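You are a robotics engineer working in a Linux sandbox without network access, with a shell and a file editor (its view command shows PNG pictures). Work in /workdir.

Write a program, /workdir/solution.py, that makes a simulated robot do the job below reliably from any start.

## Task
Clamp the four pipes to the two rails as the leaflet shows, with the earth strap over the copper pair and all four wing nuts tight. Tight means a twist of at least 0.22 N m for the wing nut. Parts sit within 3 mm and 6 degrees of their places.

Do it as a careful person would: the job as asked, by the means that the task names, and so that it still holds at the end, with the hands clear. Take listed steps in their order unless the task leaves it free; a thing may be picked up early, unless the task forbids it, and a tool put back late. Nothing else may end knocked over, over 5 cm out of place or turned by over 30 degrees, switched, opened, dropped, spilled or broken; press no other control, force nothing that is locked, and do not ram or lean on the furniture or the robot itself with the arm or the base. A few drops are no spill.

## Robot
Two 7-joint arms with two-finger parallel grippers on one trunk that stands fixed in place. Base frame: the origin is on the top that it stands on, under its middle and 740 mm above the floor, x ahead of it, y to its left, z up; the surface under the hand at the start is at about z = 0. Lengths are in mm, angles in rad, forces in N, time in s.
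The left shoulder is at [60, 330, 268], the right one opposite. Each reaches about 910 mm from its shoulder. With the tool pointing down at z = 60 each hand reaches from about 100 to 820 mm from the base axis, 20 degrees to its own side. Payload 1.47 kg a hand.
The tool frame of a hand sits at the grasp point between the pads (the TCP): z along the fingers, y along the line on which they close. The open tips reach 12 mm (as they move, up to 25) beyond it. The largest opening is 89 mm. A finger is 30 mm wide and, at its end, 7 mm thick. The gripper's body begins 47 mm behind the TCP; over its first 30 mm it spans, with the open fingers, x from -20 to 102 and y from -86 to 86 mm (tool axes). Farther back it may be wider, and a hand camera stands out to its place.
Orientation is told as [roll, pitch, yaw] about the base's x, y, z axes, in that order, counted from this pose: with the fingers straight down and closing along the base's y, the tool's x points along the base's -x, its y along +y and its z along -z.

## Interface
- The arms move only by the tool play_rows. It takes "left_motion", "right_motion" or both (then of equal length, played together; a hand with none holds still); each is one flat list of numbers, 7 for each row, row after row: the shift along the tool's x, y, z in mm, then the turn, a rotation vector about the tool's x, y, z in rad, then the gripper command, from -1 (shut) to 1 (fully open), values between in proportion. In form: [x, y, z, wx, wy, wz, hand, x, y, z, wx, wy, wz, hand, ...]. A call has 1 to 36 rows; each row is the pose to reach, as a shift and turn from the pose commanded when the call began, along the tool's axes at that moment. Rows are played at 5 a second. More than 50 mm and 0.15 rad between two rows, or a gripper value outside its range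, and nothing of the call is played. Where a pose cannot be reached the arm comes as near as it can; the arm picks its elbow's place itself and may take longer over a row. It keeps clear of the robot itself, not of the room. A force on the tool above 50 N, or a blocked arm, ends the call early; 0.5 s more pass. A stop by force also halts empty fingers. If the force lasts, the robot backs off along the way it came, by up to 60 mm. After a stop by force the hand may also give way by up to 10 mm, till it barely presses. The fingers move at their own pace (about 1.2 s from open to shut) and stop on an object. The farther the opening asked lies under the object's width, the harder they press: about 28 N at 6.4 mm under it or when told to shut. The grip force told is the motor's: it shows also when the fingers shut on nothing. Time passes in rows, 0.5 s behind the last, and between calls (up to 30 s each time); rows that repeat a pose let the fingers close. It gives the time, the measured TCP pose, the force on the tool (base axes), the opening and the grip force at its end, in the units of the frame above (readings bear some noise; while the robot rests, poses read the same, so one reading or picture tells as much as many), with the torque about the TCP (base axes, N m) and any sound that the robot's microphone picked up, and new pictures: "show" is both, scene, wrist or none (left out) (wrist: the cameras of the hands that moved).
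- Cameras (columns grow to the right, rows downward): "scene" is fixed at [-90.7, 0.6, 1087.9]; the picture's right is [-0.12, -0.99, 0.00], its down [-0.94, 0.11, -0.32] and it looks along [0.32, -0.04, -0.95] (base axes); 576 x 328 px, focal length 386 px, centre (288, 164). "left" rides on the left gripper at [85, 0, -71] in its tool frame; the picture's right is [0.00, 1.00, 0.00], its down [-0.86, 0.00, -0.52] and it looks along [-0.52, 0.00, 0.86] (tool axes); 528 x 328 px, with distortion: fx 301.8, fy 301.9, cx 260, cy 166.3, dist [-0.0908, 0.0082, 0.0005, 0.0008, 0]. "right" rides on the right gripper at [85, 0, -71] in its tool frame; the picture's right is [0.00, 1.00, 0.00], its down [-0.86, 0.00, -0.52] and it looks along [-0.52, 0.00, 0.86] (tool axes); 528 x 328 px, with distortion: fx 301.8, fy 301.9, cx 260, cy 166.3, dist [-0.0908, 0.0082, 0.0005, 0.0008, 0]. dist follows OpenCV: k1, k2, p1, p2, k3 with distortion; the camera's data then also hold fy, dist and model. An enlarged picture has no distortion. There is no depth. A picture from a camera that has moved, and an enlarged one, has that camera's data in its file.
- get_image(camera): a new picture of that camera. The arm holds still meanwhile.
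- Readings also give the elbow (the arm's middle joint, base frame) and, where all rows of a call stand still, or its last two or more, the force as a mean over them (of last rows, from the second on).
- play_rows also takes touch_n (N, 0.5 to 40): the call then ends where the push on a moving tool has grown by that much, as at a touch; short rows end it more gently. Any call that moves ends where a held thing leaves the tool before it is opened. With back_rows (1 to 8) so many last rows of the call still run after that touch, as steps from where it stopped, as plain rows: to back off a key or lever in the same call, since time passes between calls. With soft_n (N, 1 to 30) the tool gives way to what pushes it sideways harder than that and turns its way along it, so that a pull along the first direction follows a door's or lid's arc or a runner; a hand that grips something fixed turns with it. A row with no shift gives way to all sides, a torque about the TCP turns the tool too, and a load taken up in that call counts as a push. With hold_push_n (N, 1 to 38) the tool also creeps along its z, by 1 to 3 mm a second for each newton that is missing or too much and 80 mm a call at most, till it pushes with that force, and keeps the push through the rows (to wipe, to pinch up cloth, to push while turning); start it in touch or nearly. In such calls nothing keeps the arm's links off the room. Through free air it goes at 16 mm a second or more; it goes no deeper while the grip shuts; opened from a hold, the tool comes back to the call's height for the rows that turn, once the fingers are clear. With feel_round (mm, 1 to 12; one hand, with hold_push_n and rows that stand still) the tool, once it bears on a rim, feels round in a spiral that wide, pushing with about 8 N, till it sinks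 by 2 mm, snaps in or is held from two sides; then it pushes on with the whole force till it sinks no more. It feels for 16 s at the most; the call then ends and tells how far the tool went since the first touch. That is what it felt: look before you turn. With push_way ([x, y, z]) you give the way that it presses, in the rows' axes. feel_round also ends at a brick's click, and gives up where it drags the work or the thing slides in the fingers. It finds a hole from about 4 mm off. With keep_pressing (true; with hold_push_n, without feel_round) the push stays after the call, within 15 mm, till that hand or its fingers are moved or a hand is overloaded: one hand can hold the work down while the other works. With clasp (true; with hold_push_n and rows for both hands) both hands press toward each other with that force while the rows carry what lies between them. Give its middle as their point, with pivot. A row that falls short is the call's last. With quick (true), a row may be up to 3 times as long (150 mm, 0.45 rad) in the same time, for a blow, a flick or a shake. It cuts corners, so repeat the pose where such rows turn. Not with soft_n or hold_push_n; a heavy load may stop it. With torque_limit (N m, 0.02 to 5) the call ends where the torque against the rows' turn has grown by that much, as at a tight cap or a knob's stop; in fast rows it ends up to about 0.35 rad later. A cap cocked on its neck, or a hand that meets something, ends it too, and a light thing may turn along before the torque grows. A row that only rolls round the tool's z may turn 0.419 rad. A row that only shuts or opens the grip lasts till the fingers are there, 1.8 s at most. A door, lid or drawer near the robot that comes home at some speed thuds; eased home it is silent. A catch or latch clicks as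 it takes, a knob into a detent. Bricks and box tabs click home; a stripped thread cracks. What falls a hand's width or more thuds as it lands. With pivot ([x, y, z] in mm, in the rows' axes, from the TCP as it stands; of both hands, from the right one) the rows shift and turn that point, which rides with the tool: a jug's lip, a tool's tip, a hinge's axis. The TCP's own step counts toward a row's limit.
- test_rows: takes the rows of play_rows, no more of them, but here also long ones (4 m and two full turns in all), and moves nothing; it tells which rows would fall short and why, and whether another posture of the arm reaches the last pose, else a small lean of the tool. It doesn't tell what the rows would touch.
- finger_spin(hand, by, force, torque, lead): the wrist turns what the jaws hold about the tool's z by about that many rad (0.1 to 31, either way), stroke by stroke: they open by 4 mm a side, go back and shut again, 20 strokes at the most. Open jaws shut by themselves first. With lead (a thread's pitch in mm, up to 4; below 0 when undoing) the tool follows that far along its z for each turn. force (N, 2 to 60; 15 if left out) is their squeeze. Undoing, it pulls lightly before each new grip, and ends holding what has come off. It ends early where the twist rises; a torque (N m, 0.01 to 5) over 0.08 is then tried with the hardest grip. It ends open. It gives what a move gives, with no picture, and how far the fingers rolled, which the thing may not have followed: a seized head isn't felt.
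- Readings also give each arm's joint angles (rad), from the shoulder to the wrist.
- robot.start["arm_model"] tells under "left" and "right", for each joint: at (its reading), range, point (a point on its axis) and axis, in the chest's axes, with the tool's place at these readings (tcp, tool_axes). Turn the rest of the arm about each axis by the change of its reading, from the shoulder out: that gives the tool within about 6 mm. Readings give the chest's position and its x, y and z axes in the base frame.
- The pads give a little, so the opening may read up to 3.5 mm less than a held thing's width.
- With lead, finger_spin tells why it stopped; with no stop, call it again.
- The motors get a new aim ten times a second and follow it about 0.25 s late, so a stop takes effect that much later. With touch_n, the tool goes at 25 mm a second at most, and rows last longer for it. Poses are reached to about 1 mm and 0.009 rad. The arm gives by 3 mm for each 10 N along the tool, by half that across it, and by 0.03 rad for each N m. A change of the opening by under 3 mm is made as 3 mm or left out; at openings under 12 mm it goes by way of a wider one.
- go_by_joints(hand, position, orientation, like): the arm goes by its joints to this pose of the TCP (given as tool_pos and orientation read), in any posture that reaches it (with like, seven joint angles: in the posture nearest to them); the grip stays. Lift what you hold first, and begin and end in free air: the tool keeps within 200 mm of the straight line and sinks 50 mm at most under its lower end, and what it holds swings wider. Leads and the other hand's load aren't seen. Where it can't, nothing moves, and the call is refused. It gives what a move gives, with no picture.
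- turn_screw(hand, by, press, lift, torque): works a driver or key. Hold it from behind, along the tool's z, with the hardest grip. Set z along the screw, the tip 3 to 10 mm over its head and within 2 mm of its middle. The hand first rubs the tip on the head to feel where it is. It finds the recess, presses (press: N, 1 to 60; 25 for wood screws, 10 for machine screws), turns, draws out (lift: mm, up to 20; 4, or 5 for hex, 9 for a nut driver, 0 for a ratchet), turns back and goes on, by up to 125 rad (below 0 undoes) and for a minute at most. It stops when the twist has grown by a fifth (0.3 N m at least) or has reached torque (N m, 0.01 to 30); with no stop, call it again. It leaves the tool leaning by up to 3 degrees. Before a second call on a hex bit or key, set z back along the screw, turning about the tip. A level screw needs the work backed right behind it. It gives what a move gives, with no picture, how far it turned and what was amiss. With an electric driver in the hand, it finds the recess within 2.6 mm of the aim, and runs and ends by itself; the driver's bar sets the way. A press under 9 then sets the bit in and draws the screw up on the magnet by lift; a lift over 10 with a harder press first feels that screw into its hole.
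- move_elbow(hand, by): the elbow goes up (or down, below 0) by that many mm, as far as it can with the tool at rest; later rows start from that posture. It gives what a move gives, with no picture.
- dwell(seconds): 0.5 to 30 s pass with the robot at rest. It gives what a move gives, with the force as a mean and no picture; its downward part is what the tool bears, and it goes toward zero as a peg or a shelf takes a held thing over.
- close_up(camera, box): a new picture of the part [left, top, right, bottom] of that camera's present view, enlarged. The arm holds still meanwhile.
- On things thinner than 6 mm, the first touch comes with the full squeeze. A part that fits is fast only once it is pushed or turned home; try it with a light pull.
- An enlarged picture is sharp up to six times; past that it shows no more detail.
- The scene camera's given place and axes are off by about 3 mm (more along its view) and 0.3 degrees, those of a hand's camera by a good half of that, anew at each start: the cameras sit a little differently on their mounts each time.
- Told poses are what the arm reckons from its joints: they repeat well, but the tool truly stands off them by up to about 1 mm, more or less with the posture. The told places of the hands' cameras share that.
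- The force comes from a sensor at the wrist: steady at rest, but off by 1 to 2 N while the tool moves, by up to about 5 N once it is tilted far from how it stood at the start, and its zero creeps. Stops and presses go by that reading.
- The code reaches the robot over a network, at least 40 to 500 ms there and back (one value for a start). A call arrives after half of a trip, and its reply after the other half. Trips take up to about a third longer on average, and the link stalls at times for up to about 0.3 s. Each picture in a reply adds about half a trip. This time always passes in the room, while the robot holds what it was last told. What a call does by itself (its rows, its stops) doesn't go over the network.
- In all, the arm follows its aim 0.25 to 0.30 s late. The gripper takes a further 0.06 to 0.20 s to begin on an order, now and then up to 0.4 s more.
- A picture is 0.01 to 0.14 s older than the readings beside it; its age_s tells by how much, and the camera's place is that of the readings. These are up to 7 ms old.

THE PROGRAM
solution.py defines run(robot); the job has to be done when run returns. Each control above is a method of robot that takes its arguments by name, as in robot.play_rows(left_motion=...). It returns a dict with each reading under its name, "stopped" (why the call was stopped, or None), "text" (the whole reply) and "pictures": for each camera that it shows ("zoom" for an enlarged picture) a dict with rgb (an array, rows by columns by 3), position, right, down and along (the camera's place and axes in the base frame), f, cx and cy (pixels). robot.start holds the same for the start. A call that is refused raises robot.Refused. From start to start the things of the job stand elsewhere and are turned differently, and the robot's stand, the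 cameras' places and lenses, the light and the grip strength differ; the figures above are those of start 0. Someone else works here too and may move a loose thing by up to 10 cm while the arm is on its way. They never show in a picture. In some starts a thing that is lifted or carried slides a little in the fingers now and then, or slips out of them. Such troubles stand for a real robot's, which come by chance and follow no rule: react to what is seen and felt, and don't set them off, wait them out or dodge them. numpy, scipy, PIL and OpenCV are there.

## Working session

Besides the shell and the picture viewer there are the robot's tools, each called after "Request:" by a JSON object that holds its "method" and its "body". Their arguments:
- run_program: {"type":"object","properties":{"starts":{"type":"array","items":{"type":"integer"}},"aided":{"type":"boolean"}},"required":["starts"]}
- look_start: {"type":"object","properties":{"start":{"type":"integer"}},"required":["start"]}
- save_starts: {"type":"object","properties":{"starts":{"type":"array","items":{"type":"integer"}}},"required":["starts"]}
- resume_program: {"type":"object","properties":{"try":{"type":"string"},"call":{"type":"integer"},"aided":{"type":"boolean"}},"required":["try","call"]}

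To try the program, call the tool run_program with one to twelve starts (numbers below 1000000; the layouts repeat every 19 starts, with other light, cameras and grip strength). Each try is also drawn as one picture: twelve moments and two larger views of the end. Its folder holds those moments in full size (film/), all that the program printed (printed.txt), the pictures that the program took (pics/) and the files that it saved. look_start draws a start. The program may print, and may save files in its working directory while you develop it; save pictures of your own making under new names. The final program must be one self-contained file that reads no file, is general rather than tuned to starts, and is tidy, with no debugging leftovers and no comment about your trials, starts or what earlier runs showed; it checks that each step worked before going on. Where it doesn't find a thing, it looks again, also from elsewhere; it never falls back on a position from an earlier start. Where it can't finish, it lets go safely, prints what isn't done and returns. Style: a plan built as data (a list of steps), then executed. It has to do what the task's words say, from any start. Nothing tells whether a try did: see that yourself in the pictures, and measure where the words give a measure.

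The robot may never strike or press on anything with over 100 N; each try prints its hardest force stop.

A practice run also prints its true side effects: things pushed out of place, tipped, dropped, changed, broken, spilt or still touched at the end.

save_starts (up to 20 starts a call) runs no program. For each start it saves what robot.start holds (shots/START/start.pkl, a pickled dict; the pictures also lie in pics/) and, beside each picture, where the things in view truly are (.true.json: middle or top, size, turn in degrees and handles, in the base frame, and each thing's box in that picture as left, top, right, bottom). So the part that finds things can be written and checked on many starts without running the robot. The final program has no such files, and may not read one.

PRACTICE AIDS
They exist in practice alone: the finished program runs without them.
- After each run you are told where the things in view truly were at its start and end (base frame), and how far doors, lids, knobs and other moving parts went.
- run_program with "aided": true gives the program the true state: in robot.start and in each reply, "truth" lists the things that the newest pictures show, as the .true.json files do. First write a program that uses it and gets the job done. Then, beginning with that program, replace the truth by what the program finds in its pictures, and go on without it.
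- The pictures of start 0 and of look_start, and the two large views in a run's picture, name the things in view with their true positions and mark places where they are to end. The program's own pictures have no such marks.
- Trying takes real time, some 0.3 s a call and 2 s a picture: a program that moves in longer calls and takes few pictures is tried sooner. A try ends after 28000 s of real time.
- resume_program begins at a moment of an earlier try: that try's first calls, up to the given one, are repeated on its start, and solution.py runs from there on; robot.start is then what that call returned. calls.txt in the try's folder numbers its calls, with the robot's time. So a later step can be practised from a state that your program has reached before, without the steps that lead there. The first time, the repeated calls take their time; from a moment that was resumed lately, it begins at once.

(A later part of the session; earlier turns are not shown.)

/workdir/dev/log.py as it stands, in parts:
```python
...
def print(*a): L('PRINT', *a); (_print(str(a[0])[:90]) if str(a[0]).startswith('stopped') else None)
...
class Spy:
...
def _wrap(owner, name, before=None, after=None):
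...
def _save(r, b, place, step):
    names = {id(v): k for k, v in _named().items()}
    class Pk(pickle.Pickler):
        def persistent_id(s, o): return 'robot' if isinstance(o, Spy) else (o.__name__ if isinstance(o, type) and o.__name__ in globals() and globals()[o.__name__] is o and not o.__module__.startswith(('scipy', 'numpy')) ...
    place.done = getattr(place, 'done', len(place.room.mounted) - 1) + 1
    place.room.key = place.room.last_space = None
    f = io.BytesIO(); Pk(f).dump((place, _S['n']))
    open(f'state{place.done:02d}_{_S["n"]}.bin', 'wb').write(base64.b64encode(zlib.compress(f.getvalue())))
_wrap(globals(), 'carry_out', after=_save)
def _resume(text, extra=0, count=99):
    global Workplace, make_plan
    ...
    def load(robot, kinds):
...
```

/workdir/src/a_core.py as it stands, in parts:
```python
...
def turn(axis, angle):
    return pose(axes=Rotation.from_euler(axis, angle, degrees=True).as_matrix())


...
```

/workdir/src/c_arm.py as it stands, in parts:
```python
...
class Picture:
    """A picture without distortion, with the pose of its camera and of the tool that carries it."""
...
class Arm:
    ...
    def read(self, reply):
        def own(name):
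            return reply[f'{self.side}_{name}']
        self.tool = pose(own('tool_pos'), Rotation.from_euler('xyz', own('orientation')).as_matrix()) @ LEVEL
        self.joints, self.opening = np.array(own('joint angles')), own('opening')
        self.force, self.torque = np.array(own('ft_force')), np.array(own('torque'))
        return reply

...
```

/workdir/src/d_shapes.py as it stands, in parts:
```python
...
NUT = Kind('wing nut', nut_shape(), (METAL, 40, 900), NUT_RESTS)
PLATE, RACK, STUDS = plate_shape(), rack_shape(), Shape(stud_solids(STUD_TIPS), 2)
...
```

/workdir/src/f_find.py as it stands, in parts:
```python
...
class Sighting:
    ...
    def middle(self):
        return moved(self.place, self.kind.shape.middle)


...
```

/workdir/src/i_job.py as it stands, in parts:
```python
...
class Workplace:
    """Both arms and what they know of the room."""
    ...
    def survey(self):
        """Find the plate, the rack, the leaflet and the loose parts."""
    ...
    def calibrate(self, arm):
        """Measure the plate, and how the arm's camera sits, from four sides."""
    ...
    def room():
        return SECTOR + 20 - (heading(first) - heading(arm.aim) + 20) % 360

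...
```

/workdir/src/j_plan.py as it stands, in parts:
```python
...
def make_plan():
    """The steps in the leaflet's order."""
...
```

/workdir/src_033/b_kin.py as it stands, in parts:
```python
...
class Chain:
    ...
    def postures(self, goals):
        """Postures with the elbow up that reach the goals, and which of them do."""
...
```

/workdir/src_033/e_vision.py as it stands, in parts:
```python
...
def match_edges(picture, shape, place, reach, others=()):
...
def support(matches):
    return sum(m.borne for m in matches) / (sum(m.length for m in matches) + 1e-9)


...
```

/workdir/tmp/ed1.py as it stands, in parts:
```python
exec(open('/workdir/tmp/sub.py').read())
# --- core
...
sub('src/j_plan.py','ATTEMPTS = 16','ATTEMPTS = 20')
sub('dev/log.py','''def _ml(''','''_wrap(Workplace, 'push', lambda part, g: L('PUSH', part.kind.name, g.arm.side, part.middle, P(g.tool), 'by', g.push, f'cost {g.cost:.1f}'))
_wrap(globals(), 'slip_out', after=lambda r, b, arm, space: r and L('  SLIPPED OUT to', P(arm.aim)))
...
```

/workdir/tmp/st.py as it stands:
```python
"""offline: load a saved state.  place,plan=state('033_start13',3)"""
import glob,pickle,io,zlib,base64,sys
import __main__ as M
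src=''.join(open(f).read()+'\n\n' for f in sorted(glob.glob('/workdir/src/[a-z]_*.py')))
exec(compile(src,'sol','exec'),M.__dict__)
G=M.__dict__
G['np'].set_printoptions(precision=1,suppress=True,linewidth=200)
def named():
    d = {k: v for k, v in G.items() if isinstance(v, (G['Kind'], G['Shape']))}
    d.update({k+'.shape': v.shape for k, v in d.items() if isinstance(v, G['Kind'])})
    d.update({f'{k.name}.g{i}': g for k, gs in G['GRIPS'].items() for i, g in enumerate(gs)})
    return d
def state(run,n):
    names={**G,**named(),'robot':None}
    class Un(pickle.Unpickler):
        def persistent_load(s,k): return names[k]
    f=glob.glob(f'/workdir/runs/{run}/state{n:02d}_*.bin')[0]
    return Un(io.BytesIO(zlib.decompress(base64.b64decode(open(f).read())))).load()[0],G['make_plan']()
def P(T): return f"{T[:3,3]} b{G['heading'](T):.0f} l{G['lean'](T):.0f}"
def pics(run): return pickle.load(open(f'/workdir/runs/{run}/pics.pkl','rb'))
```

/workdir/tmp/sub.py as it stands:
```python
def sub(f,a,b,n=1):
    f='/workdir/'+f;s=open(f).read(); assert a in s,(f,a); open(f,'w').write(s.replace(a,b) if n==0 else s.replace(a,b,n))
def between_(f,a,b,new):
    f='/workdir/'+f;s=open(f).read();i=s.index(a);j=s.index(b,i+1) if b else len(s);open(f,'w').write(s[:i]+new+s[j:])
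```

Request:
{"method": "run_program", "body": {"starts": [0,1,2,3,4,5,6,7,8,9,10,11]}}

```text
start 0: the program ran to its end; ended at 96 s after 55 calls; force stops 0; side effects: none; picture: runs/038_start0/film.png
truly, at the start (base frame, mm): small clamp saddle middle [145.0, -122.0, 11.0], turned 8.0 degrees; small clamp top middle [332.0, -246.0, 11.0], turned 52.0 degrees; hot copper pipe middle [340.0, 203.0, 17.0], turned -90.0 degrees; small clamp saddle middle [230.0, -254.0, 11.0], turned 99.0 degrees; small clamp top middle [41.0, -119.0, 11.0], turned 77.0 degrees; cold copper pipe middle [340.0, 253.0, 17.0], turned -90.0 degrees; large clamp saddle middle [177.0, -467.0, 14.0], turned 122.0 degrees; large clamp top middle [374.0, -441.0, 13.0], turned -74.0 degrees; waste pipe middle [340.0, 308.0, 22.0], turned -90.0 degrees; large clamp saddle middle [248.0, -374.0, 14.0], turned -88.0 degrees; large clamp top middle [442.0, -229.0, 13.0], turned 57.0 degrees; waste pipe middle [340.0, 369.0, 22.0], turned -90.0 degrees; earth strap middle [180.0, 234.0, 10.0], turned -71.0 degrees; wing nut middle [421.0, 158.0, 7.0], turned -168.0 degrees; wing nut middle [451.0, 27.0, 7.0], turned 34.0 degrees; wing nut middle [29.0, -238.0, 7.0], turned 116.0 degrees
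truly, at the end (base frame, mm): small clamp saddle middle [145.0, -122.0, 11.0], turned 8.0 degrees; small clamp top middle [332.0, -246.0, 11.0], turned 52.0 degrees; hot copper pipe middle [340.0, 203.0, 17.0], turned -90.0 degrees; small clamp saddle middle [230.0, -254.0, 11.0], turned 99.0 degrees; small clamp top middle [41.0, -119.0, 11.0], turned 77.0 degrees; cold copper pipe middle [340.0, 253.0, 17.0], turned -90.0 degrees; large clamp saddle middle [177.0, -467.0, 14.0], turned 122.0 degrees; large clamp top middle [374.0, -441.0, 13.0], turned -74.0 degrees; waste pipe middle [340.0, 308.0, 22.0], turned -90.0 degrees; large clamp saddle middle [248.0, -374.0, 14.0], turned -88.0 degrees; large clamp top middle [442.0, -229.0, 13.0], turned 57.0 degrees; waste pipe middle [340.0, 369.0, 22.0], turned -90.0 degrees; earth strap middle [180.0, 234.0, 10.0], turned -71.0 degrees; wing nut middle [421.0, 158.0, 7.0], turned -168.0 degrees; wing nut middle [83.0, -11.0, 7.0], turned -56.0 degrees; wing nut middle [451.0, 27.0, 7.0], turned 34.0 degrees
stopped: enough
end 96.1 55

start 1: the program ran to its end; ended at 84 s after 54 calls; force stops 0; side effects: none; picture: runs/038_start1/film.png
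truly, at the start (base frame, mm): small clamp saddle middle [116.0, 172.0, 11.0], turned 14.0 degrees; small clamp top middle [116.0, 45.0, 11.0], turned 92.0 degrees; hot copper pipe middle [340.0, 403.0, 17.0], turned -90.0 degrees; small clamp saddle middle [86.0, -111.0, 11.0], turned 77.0 degrees; small clamp top middle [469.0, -119.0, 11.0], turned 47.0 degrees; cold copper pipe middle [340.0, 453.0, 17.0], turned -90.0 degrees; large clamp saddle middle [383.0, -41.0, 14.0], turned 112.0 degrees; large clamp top middle [564.0, -143.0, 13.0], turned -96.0 degrees; waste pipe middle [340.0, 508.0, 22.0], turned -90.0 degrees; large clamp saddle middle [452.0, -278.0, 14.0], turned 135.0 degrees; large clamp top middle [253.0, -107.0, 13.0], turned 117.0 degrees; waste pipe middle [340.0, 569.0, 22.0], turned -90.0 degrees; earth strap middle [143.0, 450.0, 10.0], turned 166.0 degrees; wing nut middle [139.0, 249.0, 7.0], turned -74.0 degrees; leaflet middle [633.0, 221.0, 133.0], turned -80.0 degrees
truly, at the end (base frame, mm): small clamp saddle middle [116.0, 172.0, 11.0], turned 14.0 degrees; small clamp top middle [116.0, 45.0, 11.0], turned 92.0 degrees; hot copper pipe middle [340.0, 403.0, 17.0], turned -90.0 degrees; small clamp saddle middle [86.0, -111.0, 11.0], turned 77.0 degrees; small clamp top middle [469.0, -119.0, 11.0], turned 47.0 degrees; cold copper pipe middle [340.0, 453.0, 17.0], turned -90.0 degrees; large clamp saddle middle [383.0, -41.0, 14.0], turned 112.0 degrees; large clamp top middle [564.0, -143.0, 13.0], turned -96.0 degrees; waste pipe middle [340.0, 508.0, 22.0], turned -90.0 degrees; large clamp saddle middle [452.0, -278.0, 14.0], turned 135.0 degrees; large clamp top middle [253.0, -107.0, 13.0], turned 117.0 degrees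; waste pipe middle [340.0, 569.0, 22.0], turned -90.0 degrees; earth strap middle [143.0, 450.0, 10.0], turned 166.0 degrees; wing nut middle [185.0, 103.0, 7.0], turned -147.0 degrees; wing nut middle [139.0, 249.0, 7.0], turned -74.0 degrees; leaflet middle [633.0, 221.0, 133.0], turned -80.0 degrees
stopped: enough
end 83.9 54

start 2: the program ran to its end; ended at 83 s after 54 calls; force stops 0; side effects: none; picture: runs/038_start2/film.png
truly, at the start (base frame, mm): small clamp saddle middle [153.0, 9.0, 11.0], turned 77.0 degrees; small clamp top middle [540.0, -45.0, 11.0], turned -38.0 degrees; hot copper pipe middle [340.0, 403.0, 17.0], turned -90.0 degrees; small clamp saddle middle [219.0, -183.0, 11.0], turned -22.0 degrees; small clamp top middle [286.0, -32.0, 11.0], turned 51.0 degrees; cold copper pipe middle [340.0, 453.0, 17.0], turned -90.0 degrees; large clamp saddle middle [441.0, -56.0, 14.0], turned 108.0 degrees; large clamp top middle [610.0, -132.0, 13.0], turned -8.0 degrees; waste pipe middle [340.0, 508.0, 22.0], turned -90.0 degrees; large clamp saddle middle [309.0, -302.0, 14.0], turned -31.0 degrees; large clamp top middle [426.0, -242.0, 13.0], turned 120.0 degrees; waste pipe middle [340.0, 569.0, 22.0], turned -90.0 degrees; earth strap middle [141.0, 485.0, 10.0], turned -66.0 degrees; wing nut middle [170.0, 112.0, 7.0], turned 152.0 degrees; wing nut middle [109.0, 167.0, 7.0], turned 28.0 degrees; wing nut middle [191.0, 257.0, 7.0], turned -173.0 degrees
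truly, at the end (base frame, mm): small clamp saddle middle [153.0, 9.0, 11.0], turned 77.0 degrees; small clamp top middle [540.0, -45.0, 11.0], turned -38.0 degrees; hot copper pipe middle [340.0, 403.0, 17.0], turned -90.0 degrees; small clamp saddle middle [219.0, -183.0, 11.0], turned -22.0 degrees; small clamp top middle [286.0, -32.0, 11.0], turned 51.0 degrees; cold copper pipe middle [340.0, 453.0, 17.0], turned -90.0 degrees; large clamp saddle middle [441.0, -56.0, 14.0], turned 108.0 degrees; large clamp top middle [610.0, -132.0, 13.0], turned -8.0 degrees; waste pipe middle [340.0, 508.0, 22.0], turned -90.0 degrees; large clamp saddle middle [309.0, -302.0, 14.0], turned -31.0 degrees; large clamp top middle [426.0, -242.0, 13.0], turned 120.0 degrees; waste pipe middle [340.0, 569.0, 22.0], turned -90.0 degrees; earth strap middle [141.0, 485.0, 10.0], turned -66.0 degrees; wing nut middle [170.0, 112.0, 7.0], turned 152.0 degrees; wing nut middle [109.0, 167.0, 7.0], turned 28.0 degrees; wing nut middle [191.0, 257.0, 7.0], turned -173.0 degrees
stopped: enough
end 82.4 54

start 3: the program ran to its end; ended at 91 s after 56 calls; force stops 0; side effects: none; picture: runs/038_start3/film.png
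truly, at the start (base frame, mm): small clamp saddle middle [361.0, -427.0, 11.0], turned -91.0 degrees; small clamp top middle [106.0, -33.0, 11.0], turned 27.0 degrees; hot copper pipe middle [340.0, 203.0, 17.0], turned -90.0 degrees; small clamp saddle middle [178.0, -170.0, 11.0], turned -100.0 degrees; small clamp top middle [474.0, -243.0, 11.0], turned -82.0 degrees; cold copper pipe middle [340.0, 253.0, 17.0], turned -90.0 degrees; large clamp saddle middle [208.0, -319.0, 14.0], turned 15.0 degrees; large clamp top middle [543.0, -322.0, 13.0], turned -77.0 degrees; waste pipe middle [340.0, 308.0, 22.0], turned -90.0 degrees; large clamp saddle middle [179.0, -456.0, 14.0], turned 165.0 degrees; large clamp top middle [439.0, -400.0, 13.0], turned 132.0 degrees; waste pipe middle [340.0, 369.0, 22.0], turned -90.0 degrees; earth strap middle [72.0, 144.0, 10.0], turned -104.0 degrees; wing nut middle [309.0, 151.0, 7.0], turned -65.0 degrees; wing nut middle [444.0, 159.0, 7.0], turned 16.0 degrees; wing nut middle [199.0, -78.0, 7.0], turned -53.0 degrees
truly, at the end (base frame, mm): small clamp saddle middle [361.0, -427.0, 11.0], turned -91.0 degrees; small clamp top middle [106.0, -33.0, 11.0], turned 27.0 degrees; hot copper pipe middle [340.0, 203.0, 17.0], turned -90.0 degrees; small clamp saddle middle [178.0, -170.0, 11.0], turned -100.0 degrees; small clamp top middle [474.0, -243.0, 11.0], turned -82.0 degrees; cold copper pipe middle [340.0, 253.0, 17.0], turned -90.0 degrees; large clamp saddle middle [208.0, -319.0, 14.0], turned 15.0 degrees; large clamp top middle [543.0, -322.0, 13.0], turned -77.0 degrees; waste pipe middle [340.0, 308.0, 22.0], turned -90.0 degrees; large clamp saddle middle [179.0, -456.0, 14.0], turned 165.0 degrees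; large clamp top middle [439.0, -400.0, 13.0], turned 132.0 degrees; earth strap middle [72.0, 144.0, 10.0], turned -104.0 degrees; wing nut middle [444.0, 159.0, 7.0], turned 16.0 degrees; wing nut middle [199.0, -78.0, 7.0], turned -53.0 degrees; wing nut middle [473.0, -126.0, 7.0], turned 43.0 degrees; leaflet middle [635.0, -10.0, 133.0], turned -82.0 degrees
stopped: enough
end 90.7 56

start 4: the program ran to its end; ended at 87 s after 53 calls; force stops 0; side effects: none; picture: runs/038_start4/film.png
truly, at the start (base frame, mm): small clamp saddle middle [86.0, 109.0, 11.0], turned 177.0 degrees; small clamp top middle [244.0, -19.0, 11.0], turned 97.0 degrees; hot copper pipe middle [340.0, 403.0, 17.0], turned -90.0 degrees; small clamp top middle [186.0, -203.0, 11.0], turned -86.0 degrees; cold copper pipe middle [340.0, 453.0, 17.0], turned -90.0 degrees; large clamp saddle middle [140.0, -26.0, 14.0], turned -99.0 degrees; large clamp top middle [403.0, -199.0, 13.0], turned -85.0 degrees; waste pipe middle [340.0, 508.0, 22.0], turned -90.0 degrees; large clamp saddle middle [334.0, -250.0, 14.0], turned -114.0 degrees; large clamp top middle [527.0, -92.0, 13.0], turned -22.0 degrees; waste pipe middle [340.0, 569.0, 22.0], turned -90.0 degrees; earth strap middle [99.0, 559.0, 10.0], turned -8.0 degrees; wing nut middle [174.0, 133.0, 7.0], turned 62.0 degrees; wing nut middle [468.0, 254.0, 7.0], turned 159.0 degrees; wing nut middle [76.0, 222.0, 7.0], turned 93.0 degrees; leaflet middle [643.0, 188.0, 133.0], turned -86.0 degrees
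truly, at the end (base frame, mm): small clamp saddle middle [86.0, 109.0, 11.0], turned 177.0 degrees; small clamp top middle [244.0, -19.0, 11.0], turned 97.0 degrees; hot copper pipe middle [340.0, 403.0, 17.0], turned -90.0 degrees; small clamp saddle middle [174.0, 213.0, 11.0], turned 149.0 degrees; small clamp top middle [186.0, -203.0, 11.0], turned -86.0 degrees; cold copper pipe middle [340.0, 453.0, 17.0], turned -90.0 degrees; large clamp saddle middle [140.0, -26.0, 14.0], turned -99.0 degrees; large clamp top middle [403.0, -199.0, 13.0], turned -85.0 degrees; waste pipe middle [340.0, 508.0, 22.0], turned -90.0 degrees; large clamp saddle middle [334.0, -250.0, 14.0], turned -114.0 degrees; large clamp top middle [527.0, -92.0, 13.0], turned -22.0 degrees; waste pipe middle [340.0, 569.0, 22.0], turned -90.0 degrees; earth strap middle [99.0, 559.0, 10.0], turned -8.0 degrees; wing nut middle [174.0, 133.0, 7.0], turned 62.0 degrees; wing nut middle [468.0, 254.0, 7.0], turned 159.0 degrees; leaflet middle [643.0, 188.0, 133.0], turned -86.0 degrees
stopped: enough
end 86.5 53

start 5: the program ran to its end; ended at 86 s after 56 calls; force stops 0; side effects: none; picture: runs/038_start5/film.png
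truly, at the start (base frame, mm): small clamp saddle middle [94.0, 88.0, 11.0], turned 179.0 degrees; small clamp top middle [143.0, -33.0, 11.0], turned -49.0 degrees; hot copper pipe middle [340.0, 303.0, 17.0], turned -90.0 degrees; small clamp saddle middle [238.0, -129.0, 11.0], turned -36.0 degrees; small clamp top middle [614.0, -203.0, 11.0], turned -65.0 degrees; cold copper pipe middle [340.0, 353.0, 17.0], turned -90.0 degrees; large clamp saddle middle [103.0, -153.0, 14.0], turned -60.0 degrees; large clamp top middle [380.0, -107.0, 13.0], turned 170.0 degrees; waste pipe middle [340.0, 408.0, 22.0], turned -90.0 degrees; large clamp saddle middle [251.0, -381.0, 14.0], turned -97.0 degrees; large clamp top middle [407.0, -324.0, 13.0], turned 108.0 degrees; waste pipe middle [340.0, 469.0, 22.0], turned -90.0 degrees; earth strap middle [150.0, 248.0, 10.0], turned -4.0 degrees; wing nut middle [35.0, 176.0, 7.0], turned -54.0 degrees; wing nut middle [135.0, 175.0, 7.0], turned 30.0 degrees; wing nut middle [447.0, 4.0, 7.0], turned -2.0 degrees
truly, at the end (base frame, mm): small clamp saddle middle [94.0, 88.0, 11.0], turned 179.0 degrees; small clamp top middle [143.0, -33.0, 11.0], turned -49.0 degrees; hot copper pipe middle [340.0, 303.0, 17.0], turned -90.0 degrees; small clamp saddle middle [238.0, -129.0, 11.0], turned -36.0 degrees; small clamp top middle [614.0, -203.0, 11.0], turned -65.0 degrees; cold copper pipe middle [340.0, 353.0, 17.0], turned -90.0 degrees; large clamp saddle middle [103.0, -153.0, 14.0], turned -60.0 degrees; large clamp top middle [380.0, -107.0, 13.0], turned 170.0 degrees; waste pipe middle [340.0, 408.0, 22.0], turned -90.0 degrees; large clamp saddle middle [251.0, -381.0, 14.0], turned -97.0 degrees; large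 clamp top middle [407.0, -324.0, 13.0], turned 108.0 degrees; waste pipe middle [340.0, 469.0, 22.0], turned -90.0 degrees; earth strap middle [150.0, 248.0, 10.0], turned -4.0 degrees; wing nut middle [35.0, 176.0, 7.0], turned -54.0 degrees; wing nut middle [135.0, 175.0, 7.0], turned 30.0 degrees; wing nut middle [447.0, 4.0, 7.0], turned -2.0 degrees
stopped: enough
end 85.9 56

start 6: the program ran to its end; ended at 109 s after 54 calls; force stops 0; side effects: none; picture: runs/038_start6/film.png
truly, at the start (base frame, mm): small clamp saddle middle [363.0, -620.0, 11.0], turned 82.0 degrees; small clamp top middle [242.0, -729.0, 11.0], turned -28.0 degrees; hot copper pipe middle [290.0, -47.0, 17.0], turned -90.0 degrees; small clamp saddle middle [389.0, -518.0, 11.0], turned 96.0 degrees; small clamp top middle [62.0, -457.0, 11.0], turned 32.0 degrees; cold copper pipe middle [290.0, 3.0, 17.0], turned -90.0 degrees; large clamp saddle middle [41.0, -680.0, 14.0], turned -102.0 degrees; large clamp top middle [213.0, -565.0, 13.0], turned -123.0 degrees; waste pipe middle [290.0, 58.0, 22.0], turned -90.0 degrees; large clamp saddle middle [485.0, -520.0, 14.0], turned -168.0 degrees; large clamp top middle [487.0, -668.0, 13.0], turned 62.0 degrees; waste pipe middle [290.0, 119.0, 22.0], turned -90.0 degrees; earth strap middle [160.0, -255.0, 10.0], turned 92.0 degrees; wing nut middle [154.0, -144.0, 7.0], turned -10.0 degrees; wing nut middle [405.0, -253.0, 6.0], turned 178.0 degrees; wing nut middle [136.0, -16.0, 7.0], turned 125.0 degrees
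truly, at the end (base frame, mm): small clamp saddle middle [363.0, -620.0, 11.0], turned 82.0 degrees; small clamp top middle [242.0, -729.0, 11.0], turned -28.0 degrees; hot copper pipe middle [290.0, -47.0, 17.0], turned -90.0 degrees; small clamp saddle middle [389.0, -518.0, 11.0], turned 96.0 degrees; small clamp top middle [62.0, -457.0, 11.0], turned 32.0 degrees; cold copper pipe middle [290.0, 3.0, 17.0], turned -90.0 degrees; large clamp saddle middle [41.0, -680.0, 14.0], turned -102.0 degrees; large clamp top middle [213.0, -565.0, 13.0], turned -123.0 degrees; waste pipe middle [290.0, 58.0, 22.0], turned -90.0 degrees; large clamp saddle middle [485.0, -520.0, 14.0], turned -168.0 degrees; large clamp top middle [487.0, -668.0, 13.0], turned 62.0 degrees; waste pipe middle [290.0, 119.0, 22.0], turned -90.0 degrees; earth strap middle [160.0, -255.0, 10.0], turned 92.0 degrees; wing nut middle [154.0, -144.0, 7.0], turned -10.0 degrees; wing nut middle [405.0, -253.0, 6.0], turned 178.0 degrees; wing nut middle [136.0, -16.0, 7.0], turned 125.0 degrees
stopped: enough
end 108.1 54

start 7: the program ran to its end; ended at 109 s after 56 calls; force stops 0; side effects: none; picture: runs/038_start7/film.png
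truly, at the start (base frame, mm): small clamp saddle middle [112.0, -30.0, 11.0], turned 10.0 degrees; small clamp top middle [395.0, -168.0, 11.0], turned 168.0 degrees; hot copper pipe middle [340.0, 303.0, 17.0], turned -90.0 degrees; small clamp saddle middle [523.0, -280.0, 11.0], turned -125.0 degrees; small clamp top middle [440.0, -98.0, 11.0], turned -151.0 degrees; cold copper pipe middle [340.0, 353.0, 17.0], turned -90.0 degrees; large clamp saddle middle [233.0, -318.0, 14.0], turned -91.0 degrees; large clamp top middle [297.0, -244.0, 13.0], turned 99.0 degrees; waste pipe middle [340.0, 408.0, 22.0], turned -90.0 degrees; large clamp saddle middle [149.0, -141.0, 14.0], turned 99.0 degrees; large clamp top middle [404.0, -266.0, 13.0], turned 23.0 degrees; waste pipe middle [340.0, 469.0, 22.0], turned -90.0 degrees; earth strap middle [171.0, 489.0, 10.0], turned 73.0 degrees; wing nut middle [166.0, 364.0, 7.0], turned 126.0 degrees; wing nut middle [290.0, -111.0, 7.0], turned 130.0 degrees; wing nut middle [129.0, 39.0, 7.0], turned 33.0 degrees
truly, at the end (base frame, mm): small clamp saddle middle [112.0, -30.0, 11.0], turned 10.0 degrees; small clamp top middle [395.0, -168.0, 11.0], turned 168.0 degrees; hot copper pipe middle [340.0, 303.0, 17.0], turned -90.0 degrees; small clamp saddle middle [523.0, -280.0, 11.0], turned -125.0 degrees; small clamp top middle [440.0, -98.0, 11.0], turned -151.0 degrees; cold copper pipe middle [340.0, 353.0, 17.0], turned -90.0 degrees; large clamp saddle middle [233.0, -318.0, 14.0], turned -91.0 degrees; large clamp top middle [297.0, -244.0, 13.0], turned 99.0 degrees; waste pipe middle [340.0, 408.0, 22.0], turned -90.0 degrees; large clamp saddle middle [149.0, -141.0, 14.0], turned 99.0 degrees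; large clamp top middle [404.0, -266.0, 13.0], turned 23.0 degrees; waste pipe middle [340.0, 469.0, 22.0], turned -90.0 degrees; earth strap middle [171.0, 489.0, 10.0], turned 73.0 degrees; wing nut middle [166.0, 364.0, 7.0], turned 126.0 degrees; wing nut middle [290.0, -111.0, 7.0], turned 130.0 degrees; wing nut middle [129.0, 39.0, 7.0], turned 33.0 degrees
stopped: enough
end 107.9 56

start 8: the program ran to its end; ended at 94 s after 56 calls; force stops 0; side effects: none; picture: runs/038_start8/film.png
truly, at the start (base frame, mm): small clamp saddle middle [196.0, -202.0, 11.0], turned -94.0 degrees; small clamp top middle [281.0, -536.0, 11.0], turned 137.0 degrees; hot copper pipe middle [340.0, 103.0, 17.0], turned -90.0 degrees; small clamp saddle middle [421.0, -578.0, 11.0], turned 156.0 degrees; small clamp top middle [450.0, -301.0, 11.0], turned -29.0 degrees; cold copper pipe middle [340.0, 153.0, 17.0], turned -90.0 degrees; large clamp saddle middle [220.0, -391.0, 14.0], turned 154.0 degrees; large clamp top middle [327.0, -359.0, 13.0], turned -75.0 degrees; waste pipe middle [340.0, 208.0, 22.0], turned -90.0 degrees; large clamp saddle middle [582.0, -450.0, 14.0], turned 40.0 degrees; large clamp top middle [415.0, -409.0, 13.0], turned -99.0 degrees; waste pipe middle [340.0, 269.0, 22.0], turned -90.0 degrees; earth strap middle [124.0, 112.0, 10.0], turned 136.0 degrees; wing nut middle [42.0, -230.0, 7.0], turned -128.0 degrees; leaflet middle [641.0, -96.0, 133.0], turned -90.0 degrees; lock bolt middle [278.0, -814.0, 32.0], turned -90.0 degrees
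truly, at the end (base frame, mm): small clamp saddle middle [196.0, -202.0, 11.0], turned -94.0 degrees; small clamp top middle [281.0, -536.0, 11.0], turned 137.0 degrees; hot copper pipe middle [340.0, 103.0, 17.0], turned -90.0 degrees; small clamp saddle middle [421.0, -578.0, 11.0], turned 156.0 degrees; small clamp top middle [450.0, -301.0, 11.0], turned -29.0 degrees; cold copper pipe middle [340.0, 153.0, 17.0], turned -90.0 degrees; large clamp saddle middle [220.0, -391.0, 14.0], turned 154.0 degrees; large clamp top middle [327.0, -359.0, 13.0], turned -75.0 degrees; waste pipe middle [340.0, 208.0, 22.0], turned -90.0 degrees; large clamp saddle middle [582.0, -450.0, 14.0], turned 40.0 degrees; large clamp top middle [415.0, -409.0, 13.0], turned -99.0 degrees; waste pipe middle [340.0, 269.0, 22.0], turned -90.0 degrees; earth strap middle [124.0, 112.0, 10.0], turned 136.0 degrees; wing nut middle [42.0, -230.0, 7.0], turned -128.0 degrees; wing nut middle [153.0, -74.0, 7.0], turned -42.0 degrees; wing nut middle [86.0, -76.0, 7.0], turned -148.0 degrees
stopped: enough
end 93.7 56

start 9: the program ran to its end; ended at 83 s after 53 calls; force stops 0; side effects: none; picture: runs/038_start9/film.png
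truly, at the start (base frame, mm): small clamp saddle middle [180.0, 115.0, 11.0], turned 111.0 degrees; small clamp top middle [222.0, -105.0, 11.0], turned -35.0 degrees; hot copper pipe middle [340.0, 403.0, 17.0], turned -90.0 degrees; small clamp saddle middle [111.0, 103.0, 11.0], turned -77.0 degrees; small clamp top middle [104.0, -141.0, 11.0], turned -32.0 degrees; cold copper pipe middle [340.0, 453.0, 17.0], turned -90.0 degrees; large clamp saddle middle [209.0, -2.0, 14.0], turned -7.0 degrees; large clamp top middle [354.0, -140.0, 13.0], turned -79.0 degrees; waste pipe middle [340.0, 508.0, 22.0], turned -90.0 degrees; large clamp saddle middle [203.0, -288.0, 14.0], turned 175.0 degrees; large clamp top middle [495.0, -170.0, 13.0], turned 11.0 degrees; waste pipe middle [340.0, 569.0, 22.0], turned -90.0 degrees; earth strap middle [148.0, 487.0, 10.0], turned -133.0 degrees; wing nut middle [476.0, 219.0, 7.0], turned -172.0 degrees; wing nut middle [421.0, -97.0, 7.0], turned -130.0 degrees; leaflet middle [614.0, 103.0, 133.0], turned -91.0 degrees
truly, at the end (base frame, mm): small clamp saddle middle [180.0, 115.0, 11.0], turned 111.0 degrees; small clamp top middle [222.0, -105.0, 11.0], turned -35.0 degrees; hot copper pipe middle [340.0, 403.0, 17.0], turned -90.0 degrees; small clamp saddle middle [111.0, 103.0, 11.0], turned -77.0 degrees; small clamp top middle [104.0, -141.0, 11.0], turned -32.0 degrees; cold copper pipe middle [340.0, 453.0, 17.0], turned -90.0 degrees; large clamp saddle middle [209.0, -2.0, 14.0], turned -7.0 degrees; large clamp top middle [354.0, -140.0, 13.0], turned -79.0 degrees; waste pipe middle [340.0, 508.0, 22.0], turned -90.0 degrees; large clamp saddle middle [203.0, -288.0, 14.0], turned 175.0 degrees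; large clamp top middle [495.0, -170.0, 13.0], turned 11.0 degrees; waste pipe middle [340.0, 569.0, 22.0], turned -90.0 degrees; earth strap middle [148.0, 487.0, 10.0], turned -133.0 degrees; wing nut middle [193.0, 234.0, 7.0], turned 6.0 degrees; wing nut middle [476.0, 219.0, 7.0], turned -172.0 degrees; wing nut middle [129.0, 246.0, 7.0], turned -162.0 degrees
stopped: enough
end 82.3 53

start 10: the program ran to its end; ended at 88 s after 55 calls; force stops 0; side effects: none; picture: runs/038_start10/film.png
truly, at the start (base frame, mm): small clamp saddle middle [424.0, -291.0, 11.0], turned 22.0 degrees; small clamp top middle [324.0, -285.0, 11.0], turned -54.0 degrees; hot copper pipe middle [340.0, 153.0, 17.0], turned -90.0 degrees; small clamp top middle [310.0, -393.0, 11.0], turned -138.0 degrees; cold copper pipe middle [340.0, 203.0, 17.0], turned -90.0 degrees; large clamp saddle middle [264.0, -515.0, 14.0], turned 126.0 degrees; large clamp top middle [540.0, -326.0, 13.0], turned -127.0 degrees; waste pipe middle [340.0, 258.0, 22.0], turned -90.0 degrees; large clamp saddle middle [207.0, -379.0, 14.0], turned -131.0 degrees; large clamp top middle [410.0, -421.0, 13.0], turned -86.0 degrees; waste pipe middle [340.0, 319.0, 22.0], turned -90.0 degrees; wing nut middle [488.0, 11.0, 7.0], turned 100.0 degrees; wing nut middle [83.0, -146.0, 7.0], turned 8.0 degrees; wing nut middle [125.0, -59.0, 7.0], turned 17.0 degrees; wing nut middle [460.0, -89.0, 7.0], turned 76.0 degrees; leaflet middle [648.0, -43.0, 133.0], turned -85.0 degrees
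truly, at the end (base frame, mm): small clamp saddle middle [424.0, -291.0, 11.0], turned 22.0 degrees; small clamp top middle [324.0, -285.0, 11.0], turned -54.0 degrees; hot copper pipe middle [340.0, 153.0, 17.0], turned -90.0 degrees; small clamp saddle middle [165.0, -157.0, 11.0], turned -90.0 degrees; small clamp top middle [310.0, -393.0, 11.0], turned -138.0 degrees; cold copper pipe middle [340.0, 203.0, 17.0], turned -90.0 degrees; large clamp saddle middle [264.0, -515.0, 14.0], turned 126.0 degrees; large clamp top middle [540.0, -326.0, 13.0], turned -127.0 degrees; waste pipe middle [340.0, 258.0, 22.0], turned -90.0 degrees; large clamp saddle middle [207.0, -379.0, 14.0], turned -131.0 degrees; large clamp top middle [410.0, -421.0, 13.0], turned -86.0 degrees; waste pipe middle [340.0, 319.0, 22.0], turned -90.0 degrees; wing nut middle [488.0, 11.0, 7.0], turned 100.0 degrees; wing nut middle [83.0, -146.0, 7.0], turned 8.0 degrees; wing nut middle [125.0, -59.0, 7.0], turned 17.0 degrees; wing nut middle [460.0, -89.0, 7.0], turned 76.0 degrees
stopped: enough
end 87.8 55

start 11: the program ran to its end; ended at 91 s after 54 calls; force stops 0; side effects: none; picture: runs/038_start11/film.png
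truly, at the start (base frame, mm): small clamp top middle [216.0, -286.0, 11.0], turned 44.0 degrees; hot copper pipe middle [340.0, 403.0, 17.0], turned -90.0 degrees; small clamp saddle middle [308.0, 5.0, 11.0], turned -33.0 degrees; small clamp top middle [413.0, -72.0, 11.0], turned -53.0 degrees; cold copper pipe middle [340.0, 453.0, 17.0], turned -90.0 degrees; large clamp saddle middle [120.0, -75.0, 14.0], turned 45.0 degrees; large clamp top middle [378.0, -174.0, 13.0], turned -41.0 degrees; waste pipe middle [340.0, 508.0, 22.0], turned -90.0 degrees; large clamp saddle middle [219.0, -116.0, 14.0], turned -62.0 degrees; large clamp top middle [495.0, -96.0, 13.0], turned -104.0 degrees; waste pipe middle [340.0, 569.0, 22.0], turned -90.0 degrees; earth strap middle [201.0, 350.0, 10.0], turned 86.0 degrees; wing nut middle [170.0, 492.0, 7.0], turned 36.0 degrees; wing nut middle [467.0, 338.0, 7.0], turned 95.0 degrees; wing nut middle [479.0, 108.0, 7.0], turned 112.0 degrees; wing nut middle [143.0, 127.0, 7.0], turned 95.0 degrees
truly, at the end (base frame, mm): small clamp top middle [216.0, -286.0, 11.0], turned 44.0 degrees; hot copper pipe middle [340.0, 403.0, 17.0], turned -90.0 degrees; small clamp saddle middle [308.0, 5.0, 11.0], turned -33.0 degrees; small clamp top middle [413.0, -72.0, 11.0], turned -53.0 degrees; cold copper pipe middle [340.0, 453.0, 17.0], turned -90.0 degrees; large clamp saddle middle [120.0, -75.0, 14.0], turned 45.0 degrees; large clamp top middle [378.0, -174.0, 13.0], turned -41.0 degrees; waste pipe middle [340.0, 508.0, 22.0], turned -90.0 degrees; large clamp saddle middle [219.0, -116.0, 14.0], turned -62.0 degrees; large clamp top middle [495.0, -96.0, 13.0], turned -104.0 degrees; waste pipe middle [340.0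, 569.0, 22.0], turned -90.0 degrees; earth strap middle [201.0, 350.0, 10.0], turned 86.0 degrees; wing nut middle [170.0, 492.0, 7.0], turned 36.0 degrees; wing nut middle [467.0, 338.0, 7.0], turned 95.0 degrees; wing nut middle [479.0, 108.0, 7.0], turned 112.0 degrees; wing nut middle [143.0, 127.0, 7.0], turned 95.0 degrees
stopped: enough
end 90.3 54
```

```bash
cd /workdir && python3 - <<'E'
exec(open('/workdir/tmp/sub.py').read())
sub('dev/log.py',"_wrap(globals(), 'carry_out', after=_save)","_wrap(globals(), 'carry_out', after=_save)\n_wrap(Workplace, 'survey', after=lambda r, b, s: _save(r, b, s, None))")
E
ls -d runs/03[2-6]* runs/02[2-3]* | tr '\n' ' '; ls runs/033_start13/pics.pkl runs/03*_start12/pics.pkl
cat > tmp/offsurvey.py <<'E'
"""rebuild post-survey states from stored pictures: tmp/lay/N.pkl"""
from st import *
import os,sys
class Fake:
    def __init__(s,start): s.start=start
def rebuild(run,s):
    start=pickle.load(open(f'/workdir/shots/{s}/start.pkl','rb'))
    plan=make_plan(); place=Workplace(Fake(start),[st.kind for st in plan if st.fetch])
    ps=pics(run); f0=ps[0]['pic']['f']
    n=next(i for i,p in enumerate(ps) if abs(p['pic']['f']/f0-1)>0.1)
    pictures=[Picture(p['pic'],p['opening']) for p in ps[:n]]
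    cal=[]
    for p in ps[n:]:
        if abs(p['pic']['f']/ps[n]['pic']['f']-1)>0.02 or 'tag' in p: break
        cal.append(p)
    place.sweep=lambda d: pictures
    for a in place.arms: a.aim=a.parking; a.joints=a.chain.postures(a.aim)[0][0]; a.tool=a.aim
    def calib(arm):
        pp=[Picture(p['pic'],p['opening']) for p in cal if p['side']==arm.side]
        if len(pp)<3: return
        mount,plate,borne=calibrate(pp,PLATE,place.room.fixtures[-1][1])
        plate=max((plate, plate @ turn('z', 180)),key=lambda pl: support([match_edges(p, STUDS, pl, 1) for p in pp]))
        arm.mount, place.plates[arm], place.room.fixtures[-1] = mount, plate, (PLATE, plate)
    place.calibrate=calib
    place.survey()
    d=dict(fix=[p for _,p in place.room.fixtures[3:]],loose=[(p.kind.name,p.place,p.quality) for p in place.room.loose],clutter=place.room.clutter,plates={a.side:p for a,p in place.plates.items()})
    pickle.dump(d,open(f'/workdir/tmp/lay/{s}.pkl','wb'))
    print(s,list(d['plates']),'plate',d['fix'][-1][:2,3].round(),'; '.join(f"{p.kind.name[:1]}{p.kind.name.split()[1][:3]} {p.middle[:2].round()} {p.quality:.2f}" for p in sorted(place.room.loose,key=lambda p:(p.kind.name,-p.quality)) if p.kind is NUT or p.quality<0.7),flush=True)
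os.makedirs('/workdir/tmp/lay',exist_ok=True)
for s in map(int,sys.argv[1:]): rebuild(f'038_start{s}' if s<12 else f'033_start{s}',s)
E
cat >> tmp/st.py <<'E'
def layout(s):
    class Fake: start=pickle.load(open(f'/workdir/shots/{s}/start.pkl','rb'))
    d=pickle.load(open(f'/workdir/tmp/lay/{s}.pkl','rb')); plan=G['make_plan']()
    place=G['Workplace'](Fake,[st.kind for st in plan if st.fetch]); kinds={k.name:k for k in place.kinds}
    for a in place.arms:
        a.aim=a.tool=a.parking; a.joints=a.chain.postures(a.aim)[0][0]
        if a.side in d['plates']: place.plates[a]=d['plates'][a.side]
    place.room.fixtures+=list(zip((G['RACK'],G['LEAFLET'],G['PLATE']),d['fix'])); place.room.clutter=d['clutter']
    place.room.loose=[G['Sighting'](kinds[k],p,q) for k,p,q in d['loose']]
    return place,plan
__all__=[k for k in {**G,**globals()} if not k.startswith('_')]
globals().update({k:v for k,v in G.items() if k not in globals()})
E
cd tmp; (python3 offsurvey.py 0 1 2 3 4 5 6 7 8 > o1.txt 2>&1 & python3 offsurvey.py 9 10 11 13 14 15 16 17 18 > o2.txt 2>&1; wait); cat o1.txt o2.txt
```

```text
runs/022_start0 runs/022_start1 runs/022_start10 runs/022_start11 runs/022_start12 runs/022_start2 runs/022_start3 runs/022_start4 runs/022_start5 runs/022_start7 runs/022_start8 runs/022_start9 runs/023_start13 runs/032_start2 runs/033_start13 runs/033_start14 runs/033_start15 runs/033_start16 runs/033_start17 runs/033_start18 runs/034_start15 runs/035_start15 runs/036_start24 runs/036_start32 runs/036_start33 runs/036_start34 runs/036_start36 runs/036_start39 runs/033_start13/pics.pkl
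0 ['right', 'left'] plate [340.  -9.] lsad [ 181. -473.] 0.43; wpip [-93. 155.] 0.33; wnut [452.  30.] 0.96; wnut [420. 157.] 0.91; wnut [  30. -236.] 0.89; wnut [ 81. -11.] 0.74; wnut [ 216. -618.] 0.37; wnut [219. 680.] 0.36; wnut [343. 626.] 0.34; wnut [345. 742.] 0.33; wnut [400. 655.] 0.33; wnut [404. 709.] 0.33; wnut [350. 685.] 0.31; wnut [215. 623.] 0.30
1 ['right', 'left'] plate [340. 190.] wnut [187. 580.] 0.96; wnut [183. 102.] 0.89; wnut [157. 305.] 0.85; wnut [137. 248.] 0.85; wnut [649.  15.] 0.41; wnut [354. 822.] 0.38; wnut [412. 916.] 0.36; wnut [410. 848.] 0.36; wnut [216. 824.] 0.36; wnut [353. 886.] 0.34; wnut [285. 853.] 0.32; wnut [350. 948.] 0.32; wnut [ 214. -419.] 0.31; wnut [218. 878.] 0.31; wnut [220. 941.] 0.31
2 ['right', 'left'] plate [341. 191.] wnut [171. 112.] 0.95; wnut [192. 258.] 0.93; wnut [110. 167.] 0.92; wnut [212.  14.] 0.86; wnut [345. 819.] 0.36; wnut [342. 881.] 0.35; wnut [556.  46.] 0.35; wnut [ 215. -419.] 0.33; wnut [213. 826.] 0.31; wnut [114. 545.] 0.30; wnut [405. 910.] 0.30
3 ['right', 'left'] plate [340. -10.] wnut [443. 161.] 0.96; wnut [ 472. -126.] 0.90; wnut [198. -78.] 0.88; wnut [310. 153.] 0.88; wnut [ 594. -225.] 0.55; wnut [ 613. -229.] 0.47; wnut [214. 685.] 0.40; wnut [340. 682.] 0.39; wnut [339. 738.] 0.38; wnut [214. 743.] 0.37; wnut [340. 613.] 0.36; wnut [221. 620.] 0.36; wnut [399. 714.] 0.35; wnut [ 215. -616.] 0.35; wnut [ 632. -212.] 0.34; wnut [400. 646.] 0.34; wnut [274. 653.] 0.32
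4 ['right', 'left'] plate [340. 190.] wnut [177. 134.] 0.94; wnut [ 79. 222.] 0.92; wnut [188. 448.] 0.91; wnut [469. 255.] 0.86; wnut [540. 380.] 0.44; wnut [344. 878.] 0.31; wnut [340. 822.] 0.31; wnut [337. 944.] 0.30; wnut [403. 850.] 0.30
5 ['right', 'left'] plate [340.  89.] estr [149. 246.] 0.64; lsad [ 106. -151.] 0.60; wnut [132. 174.] 0.94; wnut [ 84. 412.] 0.94; wnut [449.   5.] 0.89; wnut [ 32. 174.] 0.73; wnut [401. 806.] 0.38; wnut [214. 778.] 0.38; wnut [405. 753.] 0.37; wnut [216. 834.] 0.36; wnut [348. 773.] 0.36; wnut [352. 843.] 0.35; wnut [ 424. -357.] 0.31; wnut [354. 722.] 0.31
6 ['right', 'left'] plate [ 291. -261.] wpip [ 740. -649.] 0.38; wnut [137. -16.] 0.95; wnut [ 155. -147.] 0.94; wnut [291. -98.] 0.88; wnut [ 404. -255.] 0.86; wnut [225. 403.] 0.38; wnut [360. 402.] 0.38; wnut [355. 458.] 0.37; wnut [297. 378.] 0.37; wnut [ 450. -523.] 0.35; wnut [295. 423.] 0.35; wnut [163. 372.] 0.34; wnut [  52. -656.] 0.34; wnut [160. 491.] 0.32
7 ['right', 'left'] plate [340.  90.] lsad [ 149. -144.] 0.68; wnut [195. 185.] 0.96; wnut [ 290. -114.] 0.94; wnut [129.  39.] 0.93; wnut [166. 362.] 0.93; wnut [409. 756.] 0.36; wnut [351. 844.] 0.34; wnut [412. 813.] 0.32; wnut [353. 782.] 0.32; wnut [351. 725.] 0.32; wnut [215. 777.] 0.32; wnut [ 149. -107.] 0.31; wnut [214. 837.] 0.31; wnut [ 158. -182.] 0.30
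8 ['right', 'left'] plate [ 340. -109.] lsad [ 247. -407.] 0.31; wpip [-97. 162.] 0.33; wnut [ 88. -75.] 0.84; wnut [  92. -443.] 0.83; wnut [154. -73.] 0.81; wnut [  44. -228.] 0.72; wnut [412. 613.] 0.36; wnut [340. 637.] 0.34; wnut [246.  25.] 0.34; wnut [344. 587.] 0.33; wnut [217. 644.] 0.32; wnut [403. 554.] 0.32; wnut [352. 524.] 0.32; wnut [211. 584.] 0.32; wnut [277. 554.] 0.30
9 ['right', 'left'] plate [340. 191.] wnut [474. 222.] 0.97; wnut [420. -99.] 0.96; wnut [194. 236.] 0.91; wnut [128. 248.] 0.86; wnut [ 679. -101.] 0.55; wnut [562. -95.] 0.53; wnut [409. 911.] 0.35; wnut [ 213. -420.] 0.33; wnut [344. 877.] 0.33; wnut [409. 851.] 0.31; wnut [347. 823.] 0.31; wnut [214. 822.] 0.30
10 ['right', 'left'] plate [341. -60.] ltop [ 695. -674.] 0.30; wnut [127. -59.] 0.96; wnut [460. -89.] 0.86; wnut [489.   9.] 0.84; wnut [  86. -146.] 0.83; wnut [ 534. -346.] 0.37; wnut [349. 638.] 0.36; wnut [412. 667.] 0.36; wnut [340. 569.] 0.33; wnut [413. 605.] 0.33; wnut [353. 695.] 0.31; wnut [215. 629.] 0.31
11 ['right', 'left'] plate [340. 191.] wpip [-94. 146.] 0.30; wnut [171. 493.] 0.98; wnut [463. 340.] 0.90; wnut [476. 109.] 0.88; wnut [140. 129.] 0.88; wnut [214. 877.] 0.36; wnut [340. 939.] 0.35; wnut [402. 848.] 0.35; wnut [215. 936.] 0.34; wnut [ 214. -418.] 0.33; wnut [407. 910.] 0.33; wnut [217. 817.] 0.32; wnut [341. 824.] 0.31; wnut [275. 856.] 0.31; wnut [347. 879.] 0.30
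13 ['right', 'left'] plate [340. 190.] wpip [ -93. -160.] 0.31; wnut [465. 317.] 0.96; wnut [295. -72.] 0.96; wnut [179. 303.] 0.87; wnut [459.  35.] 0.86; wnut [405. 848.] 0.33; wnut [213. 821.] 0.33; wnut [ 213. -418.] 0.33; wnut [347. 821.] 0.32; wnut [ 240. -429.] 0.31; wnut [346. 938.] 0.30
14 ['right', 'left'] plate [ 340. -209.] estr [  16. -130.] 0.65; wpip [-95. 646.] 0.35; wnut [ 454. -159.] 0.88; wnut [ 113. -179.] 0.87; wnut [202. -37.] 0.86; wnut [ 470. -382.] 0.84; wnut [ 423. -168.] 0.43; wnut [350. 422.] 0.36; wnut [410. 454.] 0.36; wnut [343. 477.] 0.34; wnut [ 214. -818.] 0.33; wnut [405. 509.] 0.31; wnut [ 742. -834.] 0.31; wnut [345. 541.] 0.31
15 ['right'] plate [ 341. -411.] ltop [ 618. -181.] 0.50; ltop [ 553. -481.] 0.35; wnut [ 231. -392.] 0.96; wnut [ 149. -383.] 0.93; wnut [ 207. -295.] 0.88; wnut [ 191. -453.] 0.85; wnut [218. 346.] 0.42; wnut [345. 277.] 0.39; wnut [337. 220.] 0.37; wnut [342. 347.] 0.35; wnut [ 554. -575.] 0.34; wnut [278. 249.] 0.34; wnut [409. 254.] 0.33; wnut [410. 313.] 0.33; wnut [  65. -542.] 0.31; wnut [  214. -1020.] 0.30; wnut [213. 222.] 0.30
16 ['right', 'left'] plate [ 341. -310.] lsad [  88. -693.] 0.52; ltop [ 546. -250.] 0.40; wnut [ 478. -282.] 0.97; wnut [ 481. -376.] 0.96; wnut [ 193. -275.] 0.96; wnut [ 107. -446.] 0.92; wnut [ 345. 1053.] 0.63; wnut [717. -89.] 0.56; wnut [ 548. -357.] 0.43; wnut [671. -89.] 0.43; wnut [  33. -682.] 0.39; wnut [214. 440.] 0.37; wnut [400. 355.] 0.36; wnut [338. 318.] 0.36; wnut [343. 440.] 0.36; wnut [338. 382.] 0.35; wnut [399. 412.] 0.33; wnut [208. 914.] 0.30; wnut [279. 348.] 0.30
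17 ['right'] plate [ 339. -412.] wpip [-96. 454.] 0.34; wpip [-96. 844.] 0.32; wnut [ 226. -516.] 0.94; wnut [ 142. -230.] 0.92; wnut [ 212. -297.] 0.92; wnut [  76. -739.] 0.77; wnut [400. 252.] 0.41; wnut [340. 221.] 0.38; wnut [347. 281.] 0.37; wnut [279. 250.] 0.33; wnut [402. 315.] 0.33; wnut [339. 343.] 0.33
18 ['right', 'left'] plate [ 340. -210.] wpip [-95. 453.] 0.32; wnut [267. -45.] 0.93; wnut [195. -91.] 0.89; wnut [  39. -464.] 0.89; wnut [ 120. -446.] 0.85; wnut [ 740. -833.] 0.41; wnut [ 210. -829.] 0.37; wnut [410. 454.] 0.37; wnut [343. 478.] 0.36; wnut [ 206. -377.] 0.31; wnut [409. 515.] 0.31; wnut [347. 427.] 0.30ls: cannot access 'runs/03*_start12/pics.pkl': No such file or directory
```

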